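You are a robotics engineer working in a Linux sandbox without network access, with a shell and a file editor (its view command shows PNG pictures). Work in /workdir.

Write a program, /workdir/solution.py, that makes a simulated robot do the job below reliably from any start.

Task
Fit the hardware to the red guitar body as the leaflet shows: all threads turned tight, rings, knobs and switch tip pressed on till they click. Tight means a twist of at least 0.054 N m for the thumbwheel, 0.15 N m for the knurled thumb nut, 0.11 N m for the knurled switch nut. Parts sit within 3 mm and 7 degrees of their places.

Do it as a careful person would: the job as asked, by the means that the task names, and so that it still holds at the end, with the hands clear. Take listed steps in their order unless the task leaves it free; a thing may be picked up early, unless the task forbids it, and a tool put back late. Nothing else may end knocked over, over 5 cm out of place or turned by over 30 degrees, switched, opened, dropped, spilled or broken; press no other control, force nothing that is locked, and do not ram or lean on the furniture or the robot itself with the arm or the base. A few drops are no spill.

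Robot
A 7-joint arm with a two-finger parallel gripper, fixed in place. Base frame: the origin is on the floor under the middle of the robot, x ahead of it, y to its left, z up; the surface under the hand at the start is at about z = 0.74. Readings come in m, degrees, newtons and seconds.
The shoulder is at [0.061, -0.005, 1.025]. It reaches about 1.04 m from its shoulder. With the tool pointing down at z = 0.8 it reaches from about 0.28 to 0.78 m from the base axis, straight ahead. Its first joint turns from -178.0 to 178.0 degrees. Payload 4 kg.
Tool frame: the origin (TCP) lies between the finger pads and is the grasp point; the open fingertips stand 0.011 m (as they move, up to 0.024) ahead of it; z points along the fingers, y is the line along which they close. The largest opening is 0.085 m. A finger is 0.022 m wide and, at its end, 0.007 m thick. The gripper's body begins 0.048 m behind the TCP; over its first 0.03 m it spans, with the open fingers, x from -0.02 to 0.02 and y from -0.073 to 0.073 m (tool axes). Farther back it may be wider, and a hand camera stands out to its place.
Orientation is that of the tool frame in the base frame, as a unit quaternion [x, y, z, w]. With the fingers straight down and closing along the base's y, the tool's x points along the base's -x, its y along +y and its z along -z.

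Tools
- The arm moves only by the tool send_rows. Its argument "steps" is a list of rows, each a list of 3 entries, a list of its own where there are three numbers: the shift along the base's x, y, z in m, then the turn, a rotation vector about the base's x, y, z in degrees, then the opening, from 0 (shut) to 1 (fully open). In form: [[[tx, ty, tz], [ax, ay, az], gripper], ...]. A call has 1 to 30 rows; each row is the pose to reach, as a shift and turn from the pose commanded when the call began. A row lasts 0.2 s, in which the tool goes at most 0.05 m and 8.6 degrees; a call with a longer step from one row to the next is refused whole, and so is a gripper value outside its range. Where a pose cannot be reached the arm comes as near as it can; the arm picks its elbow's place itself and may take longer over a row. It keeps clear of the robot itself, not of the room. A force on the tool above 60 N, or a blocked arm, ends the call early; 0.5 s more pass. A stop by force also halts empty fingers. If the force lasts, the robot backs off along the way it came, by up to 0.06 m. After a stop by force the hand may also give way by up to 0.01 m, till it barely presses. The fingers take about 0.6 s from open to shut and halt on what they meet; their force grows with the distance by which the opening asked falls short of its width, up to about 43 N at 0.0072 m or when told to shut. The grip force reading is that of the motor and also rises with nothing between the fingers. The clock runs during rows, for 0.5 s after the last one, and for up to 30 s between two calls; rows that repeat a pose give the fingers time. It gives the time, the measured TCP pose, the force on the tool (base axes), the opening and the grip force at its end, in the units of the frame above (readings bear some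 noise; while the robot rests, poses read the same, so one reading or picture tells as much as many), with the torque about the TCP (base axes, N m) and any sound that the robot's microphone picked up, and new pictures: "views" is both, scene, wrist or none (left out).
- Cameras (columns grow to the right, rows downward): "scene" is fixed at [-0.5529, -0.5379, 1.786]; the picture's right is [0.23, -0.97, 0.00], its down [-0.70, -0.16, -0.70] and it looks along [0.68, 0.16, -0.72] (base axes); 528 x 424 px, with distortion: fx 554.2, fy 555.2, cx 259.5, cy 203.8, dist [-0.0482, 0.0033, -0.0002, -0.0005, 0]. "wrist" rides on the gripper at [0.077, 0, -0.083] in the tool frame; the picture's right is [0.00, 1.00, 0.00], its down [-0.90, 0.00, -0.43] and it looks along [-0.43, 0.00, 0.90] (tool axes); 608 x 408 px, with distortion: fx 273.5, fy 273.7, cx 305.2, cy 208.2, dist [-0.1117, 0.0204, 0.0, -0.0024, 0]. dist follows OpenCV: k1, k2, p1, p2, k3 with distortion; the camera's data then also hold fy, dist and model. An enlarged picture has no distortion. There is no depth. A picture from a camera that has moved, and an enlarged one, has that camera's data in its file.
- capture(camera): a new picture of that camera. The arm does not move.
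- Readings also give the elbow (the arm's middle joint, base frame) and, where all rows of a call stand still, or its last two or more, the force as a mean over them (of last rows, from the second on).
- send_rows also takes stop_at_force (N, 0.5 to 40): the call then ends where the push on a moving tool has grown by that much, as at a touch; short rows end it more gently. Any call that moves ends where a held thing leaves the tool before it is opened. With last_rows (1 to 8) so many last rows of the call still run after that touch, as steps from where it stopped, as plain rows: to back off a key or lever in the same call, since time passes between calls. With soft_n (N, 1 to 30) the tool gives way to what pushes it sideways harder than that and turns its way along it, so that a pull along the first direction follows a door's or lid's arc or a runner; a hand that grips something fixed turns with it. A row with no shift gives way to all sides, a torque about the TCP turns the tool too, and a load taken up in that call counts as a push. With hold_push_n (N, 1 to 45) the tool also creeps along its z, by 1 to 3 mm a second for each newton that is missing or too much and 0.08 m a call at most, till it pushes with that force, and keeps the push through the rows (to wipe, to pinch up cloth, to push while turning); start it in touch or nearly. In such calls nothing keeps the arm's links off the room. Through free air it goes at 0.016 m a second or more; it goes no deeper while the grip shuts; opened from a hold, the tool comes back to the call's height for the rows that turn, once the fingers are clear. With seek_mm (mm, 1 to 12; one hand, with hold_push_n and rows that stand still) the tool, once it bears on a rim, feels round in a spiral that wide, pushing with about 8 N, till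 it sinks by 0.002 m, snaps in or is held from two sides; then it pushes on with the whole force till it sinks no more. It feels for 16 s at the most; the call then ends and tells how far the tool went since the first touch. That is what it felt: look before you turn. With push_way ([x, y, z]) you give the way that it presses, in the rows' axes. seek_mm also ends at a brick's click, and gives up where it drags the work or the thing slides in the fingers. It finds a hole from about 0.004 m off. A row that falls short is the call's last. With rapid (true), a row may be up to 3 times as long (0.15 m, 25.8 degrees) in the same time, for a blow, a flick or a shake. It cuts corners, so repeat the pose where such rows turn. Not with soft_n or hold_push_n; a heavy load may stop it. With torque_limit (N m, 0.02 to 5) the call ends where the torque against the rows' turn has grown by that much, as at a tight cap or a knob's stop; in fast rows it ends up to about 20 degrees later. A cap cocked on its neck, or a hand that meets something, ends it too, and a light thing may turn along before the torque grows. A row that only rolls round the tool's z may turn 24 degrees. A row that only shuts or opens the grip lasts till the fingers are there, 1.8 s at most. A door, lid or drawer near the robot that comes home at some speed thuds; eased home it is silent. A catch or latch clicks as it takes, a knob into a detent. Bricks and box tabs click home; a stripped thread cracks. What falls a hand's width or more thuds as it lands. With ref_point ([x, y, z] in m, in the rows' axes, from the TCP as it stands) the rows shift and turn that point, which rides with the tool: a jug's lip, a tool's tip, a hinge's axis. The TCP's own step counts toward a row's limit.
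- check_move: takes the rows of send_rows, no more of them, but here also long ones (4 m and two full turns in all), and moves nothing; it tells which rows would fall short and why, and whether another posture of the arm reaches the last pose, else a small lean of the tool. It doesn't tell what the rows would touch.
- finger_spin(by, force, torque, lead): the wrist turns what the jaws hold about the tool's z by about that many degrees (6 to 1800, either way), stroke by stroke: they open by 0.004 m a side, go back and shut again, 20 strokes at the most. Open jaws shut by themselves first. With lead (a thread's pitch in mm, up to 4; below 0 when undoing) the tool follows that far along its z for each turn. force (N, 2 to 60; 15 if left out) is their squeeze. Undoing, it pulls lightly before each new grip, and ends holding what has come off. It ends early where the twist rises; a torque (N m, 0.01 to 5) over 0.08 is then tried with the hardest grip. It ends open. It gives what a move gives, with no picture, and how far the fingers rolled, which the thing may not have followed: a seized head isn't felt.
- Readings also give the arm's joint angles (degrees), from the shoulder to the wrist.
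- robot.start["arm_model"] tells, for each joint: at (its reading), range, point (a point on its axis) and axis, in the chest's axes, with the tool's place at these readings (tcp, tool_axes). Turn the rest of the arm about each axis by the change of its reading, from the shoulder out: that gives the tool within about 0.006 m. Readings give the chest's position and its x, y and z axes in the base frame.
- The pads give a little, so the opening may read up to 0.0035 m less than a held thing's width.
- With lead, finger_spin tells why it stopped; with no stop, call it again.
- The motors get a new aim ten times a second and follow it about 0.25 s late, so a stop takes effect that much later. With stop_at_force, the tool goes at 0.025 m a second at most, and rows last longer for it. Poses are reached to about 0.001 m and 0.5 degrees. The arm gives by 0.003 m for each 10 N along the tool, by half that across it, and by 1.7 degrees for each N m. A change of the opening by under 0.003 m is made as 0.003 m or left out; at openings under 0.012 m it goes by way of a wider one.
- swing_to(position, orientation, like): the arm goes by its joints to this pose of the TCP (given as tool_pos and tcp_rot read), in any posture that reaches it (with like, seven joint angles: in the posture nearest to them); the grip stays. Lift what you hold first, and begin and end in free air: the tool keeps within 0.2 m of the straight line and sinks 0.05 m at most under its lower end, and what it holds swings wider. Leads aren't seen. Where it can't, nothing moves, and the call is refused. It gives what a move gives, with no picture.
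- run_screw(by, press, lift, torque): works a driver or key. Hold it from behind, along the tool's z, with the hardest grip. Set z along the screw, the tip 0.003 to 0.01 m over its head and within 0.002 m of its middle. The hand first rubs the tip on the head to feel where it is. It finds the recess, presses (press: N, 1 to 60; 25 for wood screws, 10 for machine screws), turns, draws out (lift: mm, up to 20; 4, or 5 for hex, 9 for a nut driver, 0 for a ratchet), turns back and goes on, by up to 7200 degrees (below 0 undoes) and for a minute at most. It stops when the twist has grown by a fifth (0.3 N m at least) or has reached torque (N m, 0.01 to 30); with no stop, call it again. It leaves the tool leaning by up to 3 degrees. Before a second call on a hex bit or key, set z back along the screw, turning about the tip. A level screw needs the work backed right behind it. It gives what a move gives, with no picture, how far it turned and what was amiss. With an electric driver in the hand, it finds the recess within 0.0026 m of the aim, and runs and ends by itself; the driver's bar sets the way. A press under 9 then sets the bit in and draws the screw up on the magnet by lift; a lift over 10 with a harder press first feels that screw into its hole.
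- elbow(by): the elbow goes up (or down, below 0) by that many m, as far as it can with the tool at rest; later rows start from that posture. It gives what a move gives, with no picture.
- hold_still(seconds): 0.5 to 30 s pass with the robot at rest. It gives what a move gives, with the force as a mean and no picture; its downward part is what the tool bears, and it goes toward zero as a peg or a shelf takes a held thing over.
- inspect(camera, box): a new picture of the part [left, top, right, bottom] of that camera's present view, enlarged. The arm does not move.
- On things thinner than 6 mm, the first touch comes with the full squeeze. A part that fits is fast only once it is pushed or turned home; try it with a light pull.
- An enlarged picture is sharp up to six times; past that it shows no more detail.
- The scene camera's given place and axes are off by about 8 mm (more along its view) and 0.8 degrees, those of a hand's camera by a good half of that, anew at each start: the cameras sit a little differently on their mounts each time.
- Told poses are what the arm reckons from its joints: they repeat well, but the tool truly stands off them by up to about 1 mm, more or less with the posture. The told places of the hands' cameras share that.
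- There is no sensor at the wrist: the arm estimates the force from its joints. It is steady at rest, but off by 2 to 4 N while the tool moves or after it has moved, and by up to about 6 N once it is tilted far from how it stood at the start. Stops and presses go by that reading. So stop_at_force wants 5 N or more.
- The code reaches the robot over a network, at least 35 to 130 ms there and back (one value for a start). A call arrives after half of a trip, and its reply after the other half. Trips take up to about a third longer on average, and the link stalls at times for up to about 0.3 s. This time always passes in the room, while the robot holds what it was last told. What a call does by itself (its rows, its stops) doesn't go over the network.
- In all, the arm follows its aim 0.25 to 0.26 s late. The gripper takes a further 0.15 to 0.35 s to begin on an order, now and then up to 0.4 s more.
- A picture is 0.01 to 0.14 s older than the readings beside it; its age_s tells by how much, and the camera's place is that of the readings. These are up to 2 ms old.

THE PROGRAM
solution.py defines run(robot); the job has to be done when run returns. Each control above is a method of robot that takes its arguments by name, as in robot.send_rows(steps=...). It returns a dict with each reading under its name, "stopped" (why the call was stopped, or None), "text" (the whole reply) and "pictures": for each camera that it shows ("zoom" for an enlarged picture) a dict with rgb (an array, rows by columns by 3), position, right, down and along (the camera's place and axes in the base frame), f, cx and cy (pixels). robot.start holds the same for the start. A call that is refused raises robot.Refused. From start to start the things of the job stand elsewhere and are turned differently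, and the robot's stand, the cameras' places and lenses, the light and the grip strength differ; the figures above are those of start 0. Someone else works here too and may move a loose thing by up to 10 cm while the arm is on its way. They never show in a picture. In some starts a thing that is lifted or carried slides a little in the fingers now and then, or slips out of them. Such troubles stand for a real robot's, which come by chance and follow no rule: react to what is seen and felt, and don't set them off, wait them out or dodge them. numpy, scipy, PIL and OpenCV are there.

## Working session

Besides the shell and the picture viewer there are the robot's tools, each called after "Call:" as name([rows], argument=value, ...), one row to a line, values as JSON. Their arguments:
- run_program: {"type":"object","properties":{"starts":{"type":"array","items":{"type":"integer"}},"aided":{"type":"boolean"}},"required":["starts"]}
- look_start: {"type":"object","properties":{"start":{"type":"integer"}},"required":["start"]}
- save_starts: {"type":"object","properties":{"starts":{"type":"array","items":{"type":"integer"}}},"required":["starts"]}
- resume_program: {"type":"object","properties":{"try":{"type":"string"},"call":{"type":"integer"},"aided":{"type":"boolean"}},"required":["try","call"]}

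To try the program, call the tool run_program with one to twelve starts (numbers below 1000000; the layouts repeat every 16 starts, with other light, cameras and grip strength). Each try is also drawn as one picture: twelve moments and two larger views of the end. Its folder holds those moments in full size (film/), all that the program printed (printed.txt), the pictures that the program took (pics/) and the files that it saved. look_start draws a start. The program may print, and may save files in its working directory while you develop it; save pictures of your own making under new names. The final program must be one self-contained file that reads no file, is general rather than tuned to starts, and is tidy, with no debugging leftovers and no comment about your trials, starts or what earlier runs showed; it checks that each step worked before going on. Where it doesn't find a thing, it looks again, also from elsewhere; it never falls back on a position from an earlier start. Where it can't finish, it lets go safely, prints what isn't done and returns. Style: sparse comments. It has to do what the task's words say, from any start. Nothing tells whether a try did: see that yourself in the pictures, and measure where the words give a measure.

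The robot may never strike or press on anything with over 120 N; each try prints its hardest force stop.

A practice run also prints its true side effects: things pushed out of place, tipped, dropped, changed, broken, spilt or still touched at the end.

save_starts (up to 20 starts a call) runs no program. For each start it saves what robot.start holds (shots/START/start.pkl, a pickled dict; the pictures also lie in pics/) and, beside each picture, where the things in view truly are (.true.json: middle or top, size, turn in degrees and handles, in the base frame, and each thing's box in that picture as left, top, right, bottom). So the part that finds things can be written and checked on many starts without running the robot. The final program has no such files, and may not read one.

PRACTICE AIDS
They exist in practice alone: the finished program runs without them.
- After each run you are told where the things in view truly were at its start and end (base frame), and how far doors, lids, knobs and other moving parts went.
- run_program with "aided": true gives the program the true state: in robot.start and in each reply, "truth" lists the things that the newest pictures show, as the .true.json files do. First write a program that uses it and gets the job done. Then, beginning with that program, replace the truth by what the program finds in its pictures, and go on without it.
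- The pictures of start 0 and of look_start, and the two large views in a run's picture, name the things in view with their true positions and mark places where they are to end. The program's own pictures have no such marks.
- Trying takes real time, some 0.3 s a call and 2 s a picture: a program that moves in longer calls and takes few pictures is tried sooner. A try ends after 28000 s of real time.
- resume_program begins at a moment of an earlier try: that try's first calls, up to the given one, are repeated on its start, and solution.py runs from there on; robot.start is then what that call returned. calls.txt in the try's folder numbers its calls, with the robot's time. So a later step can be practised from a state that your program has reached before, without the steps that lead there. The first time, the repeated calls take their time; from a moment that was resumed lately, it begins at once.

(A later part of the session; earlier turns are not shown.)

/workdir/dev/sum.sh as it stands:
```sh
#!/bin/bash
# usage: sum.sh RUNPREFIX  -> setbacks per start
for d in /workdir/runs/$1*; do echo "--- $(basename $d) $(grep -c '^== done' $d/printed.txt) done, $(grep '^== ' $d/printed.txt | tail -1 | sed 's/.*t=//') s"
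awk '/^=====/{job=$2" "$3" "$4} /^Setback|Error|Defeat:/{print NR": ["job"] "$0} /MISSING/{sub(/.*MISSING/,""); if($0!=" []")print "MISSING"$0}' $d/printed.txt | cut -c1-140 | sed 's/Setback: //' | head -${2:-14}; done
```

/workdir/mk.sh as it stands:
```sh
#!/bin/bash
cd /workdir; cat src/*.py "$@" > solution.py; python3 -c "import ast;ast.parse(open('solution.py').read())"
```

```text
                                                                                                                                                                                                                                                                                                                                                                                                                                                                                                                                                                                                                                                                                                                                                                                                                                                                                                                                                                                                                                                                                                                                                                                                                                                                                                                                                                                                                                                                                                                                                                                                                                                                                                                                                                                                                                                                                                                                                                                                                                                                                        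                                                                                                                                                                                                                                                                                                                                                                                                                                                                                                 
FITTED 20

start 115: the program ran to its end; ended at 2267 s after 1123 calls; force stops 0; side effects: none; picture: runs/041_start115/film.png
truly, at the start (base frame, m): pickup pad middle [0.038, -0.496, 0.744], turned -142.0 degrees; silver pickup middle [0.002, -0.571, 0.751], turned -138.0 degrees; pickup pad middle [0.432, -0.126, 0.744], turned -120.0 degrees; black pickup middle [0.502, -0.199, 0.751], turned -116.0 degrees; guitar bridge middle [0.531, -0.009, 0.747], turned 55.0 degrees; tailpiece middle [0.695, -0.263, 0.747], turned -163.0 degrees; switch washer middle [0.104, -0.658, 0.749], turned -135.0 degrees; pickguard middle [0.208, -0.692, 0.749], turned -130.0 degrees; pickup ring middle [0.145, -0.577, 0.743], turned -141.0 degrees; pickup ring middle [0.699, -0.393, 0.743], turned 37.0 degrees; thumbwheel middle [0.537, -0.141, 0.751], turned -135.0 degrees; knurled thumb nut middle [0.628, -0.213, 0.745], turned -71.0 degrees; thumbwheel middle [0.572, -0.105, 0.751], turned -135.0 degrees; knurled thumb nut middle [0.507, -0.093, 0.745], turned -141.0 degrees; gold knob middle [0.262, -0.805, 0.747], turned -119.0 degrees; gold knob middle [0.645, -0.153, 0.747], turned -148.0 degrees
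truly, at the end (base frame, m): silver pickup middle [0.288, -0.452, 0.785], turned 45.0 degrees; black pickup middle [0.352, -0.388, 0.785], turned -135.0 degrees; guitar bridge middle [0.383, -0.357, 0.801], turned 45.0 degrees; tailpiece middle [0.413, -0.325, 0.795], turned -136.0 degrees; switch washer middle [0.295, -0.576, 0.787], turned -113.0 degrees; pickguard middle [0.232, -0.402, 0.794], turned -135.0 degrees; pickup ring middle [0.352, -0.388, 0.79], turned -135.0 degrees; pickup ring middle [0.288, -0.452, 0.79], turned 45.0 degrees; thumbwheel middle [0.409, -0.383, 0.792], turned -156.0 degrees; knurled thumb nut middle [0.385, -0.297, 0.801], turned 155.0 degrees; thumbwheel middle [0.357, -0.331, 0.792], turned -163.0 degrees; knurled thumb nut middle [0.443, -0.354, 0.801], turned -174.0 degrees; gold knob middle [0.28, -0.33, 0.795], turned -97.0 degrees; gold knob middle [0.299, -0.281, 0.795], turned 175.0 degrees; black knob middle [0.385, -0.235, 0.795], turned -87.0 degrees; black knob middle [0.335, -0.245, 0.795], turned -133.0 degrees
                                                                                                                                                                                                                                                                                                                                                                                                                                                                                                                                                                                                                                                                                                                                                                                                                                                                                                                                                                                                                                                                                                                                                                                                                                                                                                                                                                     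                                                                                                                                                                                                                                                                                                                                                                                                                                                                                                                                                                                                                                                                                                                                                                                                                                                                                                                                                                                                                                                                                                                                                                                                                    
FITTED 20

start 116: the program ran to its end; ended at 2761 s after 1379 calls; force stops 1, the hardest at 60 N; side effects: none; picture: runs/041_start116/film.png
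truly, at the start (base frame, m): pickup pad middle [0.422, -0.417, 0.744], turned 178.0 degrees; silver pickup middle [0.748, -0.551, 0.751], turned -81.0 degrees; pickup pad middle [0.348, 0.105, 0.744], turned 29.0 degrees; black pickup middle [0.409, 0.243, 0.751], turned 111.0 degrees; guitar bridge middle [0.787, 0.209, 0.747], turned 66.0 degrees; tailpiece middle [0.636, 0.202, 0.747], turned 66.0 degrees; switch washer middle [0.556, -0.511, 0.746], turned -94.0 degrees; pickguard middle [0.653, -0.446, 0.749], turned -88.0 degrees; pickup ring middle [0.507, -0.535, 0.745], turned 60.0 degrees; pickup ring middle [0.445, 0.127, 0.743], turned 145.0 degrees; thumbwheel middle [0.493, 0.184, 0.744], turned -95.0 degrees; knurled thumb nut middle [0.559, 0.108, 0.745], turned 10.0 degrees; thumbwheel middle [0.509, 0.227, 0.744], turned -81.0 degrees; knurled thumb nut middle [0.66, 0.275, 0.745], turned -115.0 degrees; gold knob middle [0.382, -0.501, 0.747], turned 127.0 degrees; gold knob middle [0.626, 0.117, 0.747], turned 166.0 degrees
truly, at the end (base frame, m): silver pickup middle [0.524, -0.216, 0.785], turned -90.0 degrees; black pickup middle [0.524, -0.126, 0.785], turned 90.0 degrees; guitar bridge middle [0.523, -0.082, 0.801], turned -90.0 degrees; tailpiece middle [0.524, -0.037, 0.795], turned -90.0 degrees; switch washer middle [0.616, -0.299, 0.787], turned 154.0 degrees; pickguard middle [0.45, -0.219, 0.794], turned -90.0 degrees; pickup ring middle [0.524, -0.125, 0.79], turned 90.0 degrees; pickup ring middle [0.524, -0.215, 0.79], turned 90.0 degrees; thumbwheel middle [0.561, -0.081, 0.792], turned -121.0 degrees; knurled thumb nut middle [0.483, -0.037, 0.801], turned -80.0 degrees; thumbwheel middle [0.487, -0.081, 0.792], turned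 -114.0 degrees; knurled thumb nut middle [0.565, -0.037, 0.801], turned -155.0 degrees; gold knob middle [0.411, -0.088, 0.795], turned 168.0 degrees; gold knob middle [0.432, -0.136, 0.795], turned -56.0 degrees; black knob middle [0.44, 0.007, 0.795], turned 143.0 degrees; black knob middle [0.411, -0.037, 0.795], turned -105.0 degrees
                                                                                                                                                                                                                                                                                                                                                                                                                                                                                                                                                                                                                                                                                                                                                                                                                                                                                                                                                                                                                                                                                                                                                                                                                                                                                                                                                                                                                                                                                                                                                                                                                                                                                                                                                                                                                                                                                                                                                                                                                                                                                                                                           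                                                                                                                                                                                                                                                                                                                                                                                                                                              
FITTED 20

start 117: the program ran to its end; ended at 2989 s after 1478 calls; force stops 0; side effects: none; picture: runs/041_start117/film.png
truly, at the start (base frame, m): pickup pad middle [0.022, -0.655, 0.744], turned 1.0 degrees; silver pickup middle [0.076, -0.575, 0.751], turned -174.0 degrees; pickup pad middle [0.704, -0.121, 0.744], turned -108.0 degrees; black pickup middle [0.534, -0.015, 0.751], turned 0.0 degrees; guitar bridge middle [0.6, -0.273, 0.747], turned -141.0 degrees; tailpiece middle [0.709, -0.224, 0.747], turned -51.0 degrees; switch washer middle [0.139, -0.623, 0.749], turned -135.0 degrees; pickguard middle [0.251, -0.673, 0.749], turned -135.0 degrees; pickup ring middle [0.182, -0.573, 0.743], turned -135.0 degrees; pickup ring middle [0.529, -0.185, 0.743], turned -136.0 degrees; thumbwheel middle [0.58, -0.121, 0.744], turned -132.0 degrees; knurled thumb nut middle [0.489, -0.083, 0.745], turned 79.0 degrees; thumbwheel middle [0.634, -0.096, 0.745], turned -145.0 degrees; knurled thumb nut middle [0.652, -0.165, 0.745], turned 141.0 degrees; gold knob middle [0.312, -0.761, 0.747], turned 154.0 degrees; gold knob middle [0.756, -0.318, 0.747], turned 102.0 degrees
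truly, at the end (base frame, m): silver pickup middle [0.325, -0.416, 0.785], turned -135.0 degrees; black pickup middle [0.389, -0.352, 0.785], turned 45.0 degrees; guitar bridge middle [0.42, -0.321, 0.801], turned -135.0 degrees; tailpiece middle [0.45, -0.289, 0.795], turned 45.0 degrees; switch washer middle [0.33, -0.54, 0.787], turned 141.0 degrees; pickguard middle [0.27, -0.367, 0.794], turned -135.0 degrees; pickup ring middle [0.388, -0.352, 0.79], turned -135.0 degrees; pickup ring middle [0.325, -0.416, 0.79], turned -135.0 degrees; thumbwheel middle [0.446, -0.347, 0.792], turned -118.0 degrees; knurled thumb nut middle [0.48, -0.319, 0.801], turned 31.0 degrees; thumbwheel middle [0.393, -0.295, 0.792], turned -133.0 degrees; knurled thumb nut middle [0.421, -0.261, 0.801], turned 99.0 degrees; gold knob middle [0.335, -0.245, 0.795], turned 180.0 degrees; gold knob middle [0.316, -0.294, 0.795], turned 108.0 degrees; black knob middle [0.422, -0.199, 0.795], turned 107.0 degrees; black knob middle [0.371, -0.209, 0.795], turned 76.0 degrees
                                                                                                                                                                                                                                                                                                                                                                                                                                                                                                                                                                                                                                                                                                                                                                                                                                                                                                                                                                                                                                                                                                                                                                                                                                                                                                                                                                             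                                                                                                                                                                                                                                                                                                                                                                                                                                                                                                                                                                                                                                                                                                                                                                                                                                                                                                                                                                                                                                                                                                                                                                                                            
FITTED 20

start 118: the program ran to its end; ended at 2177 s after 1080 calls; force stops 0; side effects: none; picture: runs/041_start118/film.png
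truly, at the start (base frame, m): pickup pad middle [0.657, 0.363, 0.744], turned 32.0 degrees; silver pickup middle [0.42, 0.09, 0.751], turned -30.0 degrees; pickup pad middle [0.073, 0.79, 0.744], turned -44.0 degrees; black pickup middle [-0.071, 0.615, 0.751], turned -144.0 degrees; guitar bridge middle [0.182, 0.788, 0.747], turned 9.0 degrees; tailpiece middle [0.283, 0.84, 0.747], turned -178.0 degrees; switch washer middle [0.552, 0.21, 0.749], turned -45.0 degrees; pickguard middle [0.602, 0.322, 0.749], turned -45.0 degrees; pickup ring middle [0.48, 0.237, 0.743], turned -56.0 degrees; pickup ring middle [-0.007, 0.689, 0.744], turned 1.0 degrees; thumbwheel middle [0.034, 0.643, 0.751], turned -45.0 degrees; knurled thumb nut middle [0.004, 0.464, 0.745], turned 118.0 degrees; thumbwheel middle [0.008, 0.691, 0.748], turned -54.0 degrees; knurled thumb nut middle [0.169, 0.665, 0.745], turned -130.0 degrees; gold knob middle [0.584, 0.264, 0.748], turned -58.0 degrees; gold knob middle [0.027, 0.58, 0.747], turned -10.0 degrees
truly, at the end (base frame, m): silver pickup middle [0.349, 0.405, 0.785], turned -41.0 degrees; black pickup middle [0.281, 0.464, 0.785], turned 139.0 degrees; guitar bridge middle [0.248, 0.491, 0.801], turned -40.0 degrees; tailpiece middle [0.214, 0.52, 0.795], turned 140.0 degrees; switch washer middle [0.474, 0.42, 0.787], turned -56.0 degrees; pickguard middle [0.305, 0.346, 0.794], turned -41.0 degrees; pickup ring middle [0.35, 0.405, 0.79], turned -41.0 degrees; pickup ring middle [0.281, 0.464, 0.79], turned -41.0 degrees; thumbwheel middle [0.272, 0.52, 0.792], turned -103.0 degrees; knurled thumb nut middle [0.241, 0.552, 0.801], turned -128.0 degrees; thumbwheel middle [0.224, 0.464, 0.792], turned -31.0 degrees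; knurled thumb nut middle [0.188, 0.49, 0.801], turned 176.0 degrees; gold knob middle [0.179, 0.402, 0.795], turned -9.0 degrees; gold knob middle [0.229, 0.387, 0.795], turned -110.0 degrees; black knob middle [0.126, 0.486, 0.795], turned 50.0 degrees; black knob middle [0.14, 0.436, 0.795], turned 14.0 degrees
                                                                                                                                                                                                                                                                                                                                                                                                                                                                                                                                                                                                                                                                                                                                                                                                                                                                                                                                                                                                                                                                                                                                                                                                                                                                                                                                                                                                                                                                                                                                                                                                                                                                                                                                                                                                                                                                                                                                                                                                                                                                                                                                                                   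                                                                                                                                                                                                                                                                                                                                                                                                                      
FITTED 20

start 120: the program ran to its end; ended at 2243 s after 1085 calls; force stops 0; side effects: none; picture: runs/041_start120/film.png
truly, at the start (base frame, m): pickup pad middle [0.006, -0.52, 0.744], turned -135.0 degrees; silver pickup middle [-0.034, -0.6, 0.751], turned -16.0 degrees; pickup pad middle [0.38, -0.166, 0.744], turned -159.0 degrees; black pickup middle [0.439, -0.076, 0.751], turned -94.0 degrees; guitar bridge middle [0.681, -0.402, 0.747], turned -51.0 degrees; tailpiece middle [0.643, -0.289, 0.747], turned 146.0 degrees; switch washer middle [0.069, -0.694, 0.749], turned -135.0 degrees; pickguard middle [0.18, -0.743, 0.749], turned -135.0 degrees; pickup ring middle [0.079, -0.602, 0.743], turned 145.0 degrees; pickup ring middle [0.488, -0.273, 0.743], turned 41.0 degrees; thumbwheel middle [0.501, -0.176, 0.751], turned -135.0 degrees; knurled thumb nut middle [0.577, -0.342, 0.745], turned -90.0 degrees; thumbwheel middle [0.56, -0.168, 0.745], turned -125.0 degrees; knurled thumb nut middle [0.235, -0.233, 0.745], turned 77.0 degrees; gold knob middle [0.157, -0.668, 0.747], turned 139.0 degrees; gold knob middle [0.617, -0.184, 0.747], turned 174.0 degrees
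truly, at the end (base frame, m): silver pickup middle [0.254, -0.487, 0.785], turned 45.0 degrees; black pickup middle [0.318, -0.423, 0.785], turned -135.0 degrees; guitar bridge middle [0.349, -0.392, 0.801], turned -135.0 degrees; tailpiece middle [0.38, -0.36, 0.795], turned 45.0 degrees; switch washer middle [0.258, -0.611, 0.787], turned -118.0 degrees; pickguard middle [0.199, -0.436, 0.794], turned -135.0 degrees; pickup ring middle [0.318, -0.423, 0.79], turned -136.0 degrees; pickup ring middle [0.254, -0.486, 0.79], turned -135.0 degrees; thumbwheel middle [0.375, -0.418, 0.792], turned 110.0 degrees; knurled thumb nut middle [0.352, -0.332, 0.801], turned -173.0 degrees; thumbwheel middle [0.323, -0.366, 0.792], turned -119.0 degrees; knurled thumb nut middle [0.409, -0.39, 0.801], turned 79.0 degrees; gold knob middle [0.266, -0.316, 0.795], turned 163.0 degrees; gold knob middle [0.246, -0.364, 0.795], turned 133.0 degrees; black knob middle [0.302, -0.28, 0.795], turned 93.0 degrees; black knob middle [0.353, -0.27, 0.795], turned 105.0 degrees
                                                                                                                                                                                                                                                                                                                                                                                                                                                                                                                                                                                                                                                                                                                                                                                                                                                                                                                                                                                                                                                                                                                                                                                                                                                                                                                                                                          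                                                                                                                                                                                                                                                                                                                                                                                                                                                                                                                                                                                                                                                                                                                                                                                                                                                                                                                                                                                                                                                                                                                                                                                                               
FITTED 20

start 121: the program ran to its end; ended at 2784 s after 1397 calls; force stops 0; side effects: none; picture: runs/041_start121/film.png
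truly, at the start (base frame, m): pickup pad middle [0.08, -0.46, 0.744], turned -138.0 degrees; silver pickup middle [0.005, -0.504, 0.751], turned 101.0 degrees; pickup pad middle [0.448, -0.064, 0.744], turned -134.0 degrees; black pickup middle [0.529, -0.042, 0.751], turned -55.0 degrees; guitar bridge middle [0.723, -0.249, 0.747], turned -46.0 degrees; tailpiece middle [0.759, -0.349, 0.747], turned -122.0 degrees; switch washer middle [0.139, -0.623, 0.749], turned -135.0 degrees; pickguard middle [0.259, -0.675, 0.749], turned -141.0 degrees; pickup ring middle [0.169, -0.567, 0.743], turned 41.0 degrees; pickup ring middle [0.558, -0.17, 0.743], turned 72.0 degrees; thumbwheel middle [0.586, -0.117, 0.744], turned -127.0 degrees; knurled thumb nut middle [0.58, 0.015, 0.745], turned -99.0 degrees; knurled thumb nut middle [0.438, -0.116, 0.745], turned -48.0 degrees; gold knob middle [0.025, -0.591, 0.747], turned 152.0 degrees; gold knob middle [0.629, -0.241, 0.747], turned 114.0 degrees; black knob middle [0.294, -0.789, 0.747], turned 142.0 degrees
truly, at the end (base frame, m): silver pickup middle [0.334, -0.437, 0.785], turned -126.0 degrees; black pickup middle [0.387, -0.365, 0.785], turned -126.0 degrees; guitar bridge middle [0.414, -0.329, 0.801], turned -126.0 degrees; tailpiece middle [0.439, -0.293, 0.795], turned -126.0 degrees; switch washer middle [0.356, -0.559, 0.787], turned -101.0 degrees; pickguard middle [0.272, -0.396, 0.794], turned -127.0 degrees; pickup ring middle [0.387, -0.365, 0.79], turned 53.0 degrees; pickup ring middle [0.333, -0.437, 0.79], turned 54.0 degrees; thumbwheel middle [0.383, -0.307, 0.792], turned -129.0 degrees; knurled thumb nut middle [0.406, -0.269, 0.801], turned -89.0 degrees; thumbwheel middle [0.443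, -0.351, 0.792], turned -162.0 degrees; knurled thumb nut middle [0.472, -0.318, 0.801], turned -120.0 degrees; gold knob middle [0.319, -0.267, 0.795], turned -161.0 degrees; gold knob middle [0.307, -0.318, 0.795], turned 12.0 degrees; black knob middle [0.349, -0.226, 0.795], turned 174.0 degrees; black knob middle [0.398, -0.208, 0.795], turned -96.0 degrees
                                                                                                                                                                                                                                                                                                                                                                                                                                                                                                                                                                                                                                                                                                                                                                                                                                                                                                                                                                                                                                                                                                                                                                                                                                                                                                                                                                                                                                                                                                                                                                                                                                                                                                                                                                                                                                                                                                                                                                                                                                                                                                                  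                                                                                                                                                                                                                                                                                                                                                                                                                                                                       
FITTED 20

start 122: the program ran to its end; ended at 3566 s after 1818 calls; force stops 0; side effects: none; picture: runs/041_start122/film.png
truly, at the start (base frame, m): pickup pad middle [0.117, -0.692, 0.744], turned -42.0 degrees; silver pickup middle [0.035, -0.605, 0.751], turned 48.0 degrees; pickup pad middle [0.545, -0.177, 0.744], turned -152.0 degrees; black pickup middle [0.575, -0.09, 0.751], turned 70.0 degrees; guitar bridge middle [0.758, -0.147, 0.747], turned -122.0 degrees; tailpiece middle [0.802, -0.423, 0.747], turned -173.0 degrees; switch washer middle [0.21, -0.694, 0.749], turned -135.0 degrees; pickguard middle [0.322, -0.743, 0.749], turned -135.0 degrees; pickup ring middle [0.173, -0.619, 0.743], turned 59.0 degrees; pickup ring middle [0.61, -0.257, 0.743], turned -133.0 degrees; thumbwheel middle [0.643, -0.176, 0.751], turned -135.0 degrees; knurled thumb nut middle [0.763, -0.298, 0.745], turned 173.0 degrees; thumbwheel middle [0.695, -0.156, 0.744], turned -144.0 degrees; knurled thumb nut middle [0.489, -0.121, 0.745], turned -83.0 degrees; gold knob middle [0.209, -0.409, 0.747], turned -18.0 degrees; gold knob middle [0.716, -0.274, 0.747], turned -8.0 degrees
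truly, at the end (base frame, m): silver pickup middle [0.393, -0.484, 0.785], turned 43.0 degrees; black pickup middle [0.457, -0.422, 0.785], turned 44.0 degrees; guitar bridge middle [0.489, -0.391, 0.801], turned -136.0 degrees; tailpiece middle [0.521, -0.36, 0.795], turned -136.0 degrees; switch washer middle [0.394, -0.608, 0.787], turned -128.0 degrees; pickguard middle [0.338, -0.433, 0.794], turned -137.0 degrees; pickup ring middle [0.457, -0.422, 0.79], turned 44.0 degrees; pickup ring middle [0.392, -0.484, 0.79], turned 43.0 degrees; thumbwheel middle [0.464, -0.365, 0.792], turned 140.0 degrees; knurled thumb nut middle [0.493, -0.331, 0.801], turned 148.0 degrees; thumbwheel middle [0.515, -0.418, 0.792], turned -175.0 degrees; knurled thumb nut middle [0.549, -0.391, 0.801], turned -127.0 degrees; gold knob middle [0.387, -0.362, 0.795], turned -6.0 degrees; gold knob middle [0.407, -0.314, 0.795], turned -24.0 degrees; black knob middle [0.495, -0.27, 0.795], turned 50.0 degrees; black knob middle [0.444, -0.279, 0.795], turned -136.0 degrees
                                                                                                                                                                                                                                                                                                                                                                                                                                                                                                                                                                                                                                                                                                                                                                                                                                                                                                                                                                                                                                                                                                                                                                                                                                                                                                                                                                          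                                                                                                                                                                                                                                                                                                                                                                                                                                                                                                                                                                                                                                                                                                                                                                                                                                                                                                                                                                                                                                                                                                                                                                                                               
FITTED 20

start 124: the program ran to its end; ended at 4412 s after 2344 calls; force stops 0; side effects: none; picture: runs/041_start124/film.png
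truly, at the start (base frame, m): pickup pad middle [0.541, -0.42, 0.744], turned 104.0 degrees; silver pickup middle [0.435, -0.452, 0.751], turned -87.0 degrees; pickup pad middle [0.383, 0.123, 0.744], turned -90.0 degrees; black pickup middle [0.359, 0.215, 0.751], turned 9.0 degrees; guitar bridge middle [0.802, 0.189, 0.747], turned 49.0 degrees; tailpiece middle [0.768, 0.116, 0.747], turned -74.0 degrees; switch washer middle [0.549, -0.513, 0.746], turned -85.0 degrees; pickguard middle [0.653, -0.448, 0.749], turned -90.0 degrees; pickup ring middle [0.772, -0.488, 0.743], turned 85.0 degrees; pickup ring middle [0.495, 0.101, 0.743], turned -87.0 degrees; thumbwheel middle [0.479, 0.18, 0.751], turned -90.0 degrees; knurled thumb nut middle [0.41, 0.227, 0.745], turned 88.0 degrees; thumbwheel middle [0.494, 0.229, 0.744], turned -99.0 degrees; knurled thumb nut middle [0.344, 0.15, 0.745], turned -172.0 degrees; gold knob middle [0.355, -0.421, 0.747], turned -125.0 degrees; gold knob middle [0.675, 0.211, 0.747], turned -89.0 degrees
truly, at the end (base frame, m): silver pickup middle [0.523, -0.215, 0.785], turned 91.0 degrees; pickup pad middle [0.522, -0.216, 0.77], turned 91.0 degrees; black pickup middle [0.523, -0.125, 0.785], turned -90.0 degrees; guitar bridge middle [0.522, -0.082, 0.801], turned 90.0 degrees; tailpiece middle [0.522, -0.037, 0.795], turned -90.0 degrees; switch washer middle [0.615, -0.299, 0.787], turned -5.0 degrees; pickguard middle [0.449, -0.22, 0.794], turned -90.0 degrees; pickup ring middle [0.523, -0.215, 0.79], turned -89.0 degrees; pickup ring middle [0.523, -0.125, 0.79], turned -90.0 degrees; thumbwheel middle [0.559, -0.081, 0.792], turned -126.0 degrees; knurled thumb nut middle [0.563, -0.037, 0.801], turned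 56.0 degrees; thumbwheel middle [0.485, -0.081, 0.792], turned 173.0 degrees; knurled thumb nut middle [0.481, -0.037, 0.801], turned -126.0 degrees; gold knob middle [0.355, -0.421, 0.747], turned -125.0 degrees; gold knob middle [0.675, 0.211, 0.747], turned -89.0 degrees; black knob middle [0.317, -0.313, 0.747], turned -46.0 degrees
                                                                                                                                                                                                                                                                                                                                                                                                                                                                                                                                                                                                                                                                                                                                                                                                                                                                                                                                                                                                                                                                                                                                                                                                                                                                                                                                                                                                                                                                                                                                                                                                                                                                                                                                                                                                                                                                                                                                                                                                                                                                                                                                            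                                                                                                                                                                                                                                                                                                                                                                                                                                             
FITTED 15

start 127: the program ran to its end; ended at 2116 s after 1067 calls; force stops 0; side effects: none; picture: runs/041_start127/film.png
truly, at the start (base frame, m): pickup pad middle [-0.015, -0.597, 0.744], turned -159.0 degrees; silver pickup middle [-0.071, -0.688, 0.751], turned -143.0 degrees; pickup pad middle [0.332, -0.188, 0.744], turned -135.0 degrees; black pickup middle [0.457, -0.076, 0.751], turned 47.0 degrees; guitar bridge middle [0.545, -0.328, 0.747], turned -143.0 degrees; tailpiece middle [0.617, -0.442, 0.747], turned -56.0 degrees; switch washer middle [0.033, -0.729, 0.749], turned -135.0 degrees; pickguard middle [0.145, -0.779, 0.749], turned -135.0 degrees; pickup ring middle [0.096, -0.707, 0.743], turned -133.0 degrees; pickup ring middle [0.435, -0.268, 0.743], turned -130.0 degrees; thumbwheel middle [0.466, -0.211, 0.751], turned -135.0 degrees; knurled thumb nut middle [0.41, -0.148, 0.745], turned 60.0 degrees; thumbwheel middle [0.516, -0.188, 0.744], turned -139.0 degrees; knurled thumb nut middle [0.537, -0.137, 0.745], turned -90.0 degrees; gold knob middle [-0.137, -0.608, 0.747], turned 79.0 degrees; gold knob middle [0.551, -0.247, 0.747], turned 144.0 degrees
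truly, at the end (base frame, m): silver pickup middle [0.22, -0.52, 0.785], turned -136.0 degrees; black pickup middle [0.284, -0.456, 0.785], turned -135.0 degrees; guitar bridge middle [0.314, -0.426, 0.801], turned -135.0 degrees; tailpiece middle [0.345, -0.394, 0.795], turned -136.0 degrees; switch washer middle [0.224, -0.644, 0.787], turned -118.0 degrees; pickguard middle [0.164, -0.47, 0.794], turned -135.0 degrees; pickup ring middle [0.283, -0.457, 0.79], turned -135.0 degrees; pickup ring middle [0.219, -0.52, 0.79], turned -136.0 degrees; thumbwheel middle [0.34, -0.452, 0.792], turned -172.0 degrees; knurled thumb nut middle [0.375, -0.424, 0.801], turned 27.0 degrees; thumbwheel middle [0.288, -0.399, 0.792], turned -171.0 degrees; knurled thumb nut middle [0.317, -0.366, 0.801], turned -125.0 degrees; gold knob middle [0.211, -0.398, 0.795], turned 116.0 degrees; gold knob middle [0.231, -0.349, 0.795], turned 110.0 degrees; black knob middle [0.267, -0.314, 0.795], turned 108.0 degrees; black knob middle [0.318, -0.304, 0.795], turned -128.0 degrees
                                                                                                                                                                                                                                                                                                                                                                                                                                                                                                                                                                                                                                                                                                                                                                                                                                                                                                                                                                                                                                                                                                                                                                                                                                                                                                                                                                   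                                                                                                                                                                                                                                                                                                                                                                                                                                                                                                                                                                                                                                                                                                                                                                                                                                                                                                                                                                                                                                                                                                                                                                                                                      
FITTED 20
```

```bash
cd /workdir; ./mk.sh; cp -r src dev/src_041; for d in runs/041_*; do echo "$(basename $d) drops $(grep -c '^DROP' $d/printed.txt) setbacks $(grep -c '^Setback' $d/printed.txt) pushes $(grep -c 'push_body True' $d/printed.txt)"; done; dev/sum.sh 041_start112 70 | cut -d: -f2- | uniq -c | head -40; dev/sum.sh 041_start124 70 | head -60
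```

```text
041_start112 drops 2 setbacks 41 pushes 0
041_start113 drops 9 setbacks 16 pushes 2
041_start114 drops 4 setbacks 8 pushes 0
041_start115 drops 4 setbacks 8 pushes 0
041_start116 drops 9 setbacks 15 pushes 0
041_start117 drops 7 setbacks 13 pushes 0
041_start118 drops 3 setbacks 5 pushes 1
041_start120 drops 5 setbacks 7 pushes 0
041_start121 drops 7 setbacks 18 pushes 5
041_start122 drops 6 setbacks 19 pushes 2
041_start124 drops 6 setbacks 15 pushes 0
041_start127 drops 6 setbacks 7 pushes 0
      1 --- 041_start112 6 done, 997 s
      1  [tailpiece (-133, 0)] the arm was held up on its way (the held thing left the tool).
      1  [thumb nut (-133,] the arm was held up on its way (the held thing left the tool).
      1  [thumb nut (-133,] the ring is not where it was.
      3  [thumb nut (-133,] the thumb nut has something in the fingers' way.
      1  [thumb nut (-133,] the thumb nut had to be given more room.
      3  [thumb nut (-133,] the thumb nut has something in the fingers' way.
      1  [thumb nut (-133,] the thumb nut had to be given more room.
      1  [thumb nut (-133,] the thumb nut has something in the fingers' way.
      1  [thumb nut (-133,] the thumb nut was not gripped.
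      1  [thumb nut (-133,] the thumb nut has something in the fingers' way.
      1  [thumb nut (-133,] the thumb nut had to be given more room.
      3  [thumb nut (-133,] the thumb nut has something in the fingers' way.
      1  [thumb nut (-133,] the thumb nut had to be given more room.
      3  [thumb nut (-133,] the thumb nut has something in the fingers' way.
      1  [thumb nut (-133,] the thumb nut had to be given more room.
      3  [thumb nut (-133,] the thumb nut has something in the fingers' way.
      1  [thumb nut (-133,] the thumb nut had to be given more room.
      3  [thumb nut (-133,] the thumb nut has something in the fingers' way.
      1  [thumb nut (-133,] the thumb nut had to be given more room.
      1  [thumb nut (-133,] the thumb nut does not catch, so it is taken to be upside down.
      1  [thumb nut (-133,] the thumb nut was not gripped.
      2  [thumb nut (-133,] the thumb nut has something in the fingers' way.
      1  [thumb nut (-133,] the thumb nut had to be given more room.
      3  [thumb nut (-133,] the thumb nut has something in the fingers' way.
      1  [thumb nut (-133,] the thumb nut had to be given more room.
      1  [thumb nut (-133,] the thumb nut has something in the fingers' way.
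      1  [thumb nut (-133,] <run_path>.Defeat: too many setbacks in a row
--- 041_start124 15 done, 2231 s
16: [thumbwheel (-89, 37)] the arm was held up on its way (the held thing left the tool).
60: [thumbwheel (-89, -37)] the arm was held up on its way (the held thing left the tool).
85: [thumbwheel (-89, -37)] the thumbwheel does not catch, so it is taken to be upside down.
138: [switch washer (129,] the switch washer was not gripped.
150: [switch washer (129,] the switch washer had to be given more room.
162: [switch washer (129,] the switch washer was not gripped.
282: [pad (-45, 0)] the arm was held up on its way (the held thing left the tool).
309: [pad (45, 0)] the arm was held up on its way (the held thing left the tool).
355: [silver pickup (45,] the arm was held up on its way (the held thing left the tool).
474: [switch tip (129,] the arm was held up on its way (the held thing left the tool).
487: [switch tip (129,] the switch tip cannot be gripped where it seems to lie.
499: [switch tip (129,] the switch tip cannot be gripped where it seems to lie.
633: [switch tip (129,] a switch tip is nowhere to be seen.
643: [switch tip (129,] the switch tip cannot be gripped where it seems to lie.
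655: [switch tip (129,] the switch tip cannot be gripped where it seems to lie.
801: [switch tip (129,] <run_path>.Defeat: it takes too long
```

```bash
cd /workdir; ls; wc -l src/*.py solution.py
```

```text
__pycache__
dev
mk.sh
pics
runs
shots
solution.py
src
start0
v
   142 src/10_geometry.py
    97 src/20_view.py
   110 src/30_shapes.py
   119 src/35_kinds.py
   177 src/40_fit.py
   138 src/45_find.py
   149 src/47_hunt.py
    99 src/50_room.py
   221 src/60_hand.py
   190 src/70_grips.py
   259 src/80_bench.py
   257 src/85_handling.py
   315 src/87_fitting.py
    17 src/90_run.py
  2290 solution.py
  4580 total
```

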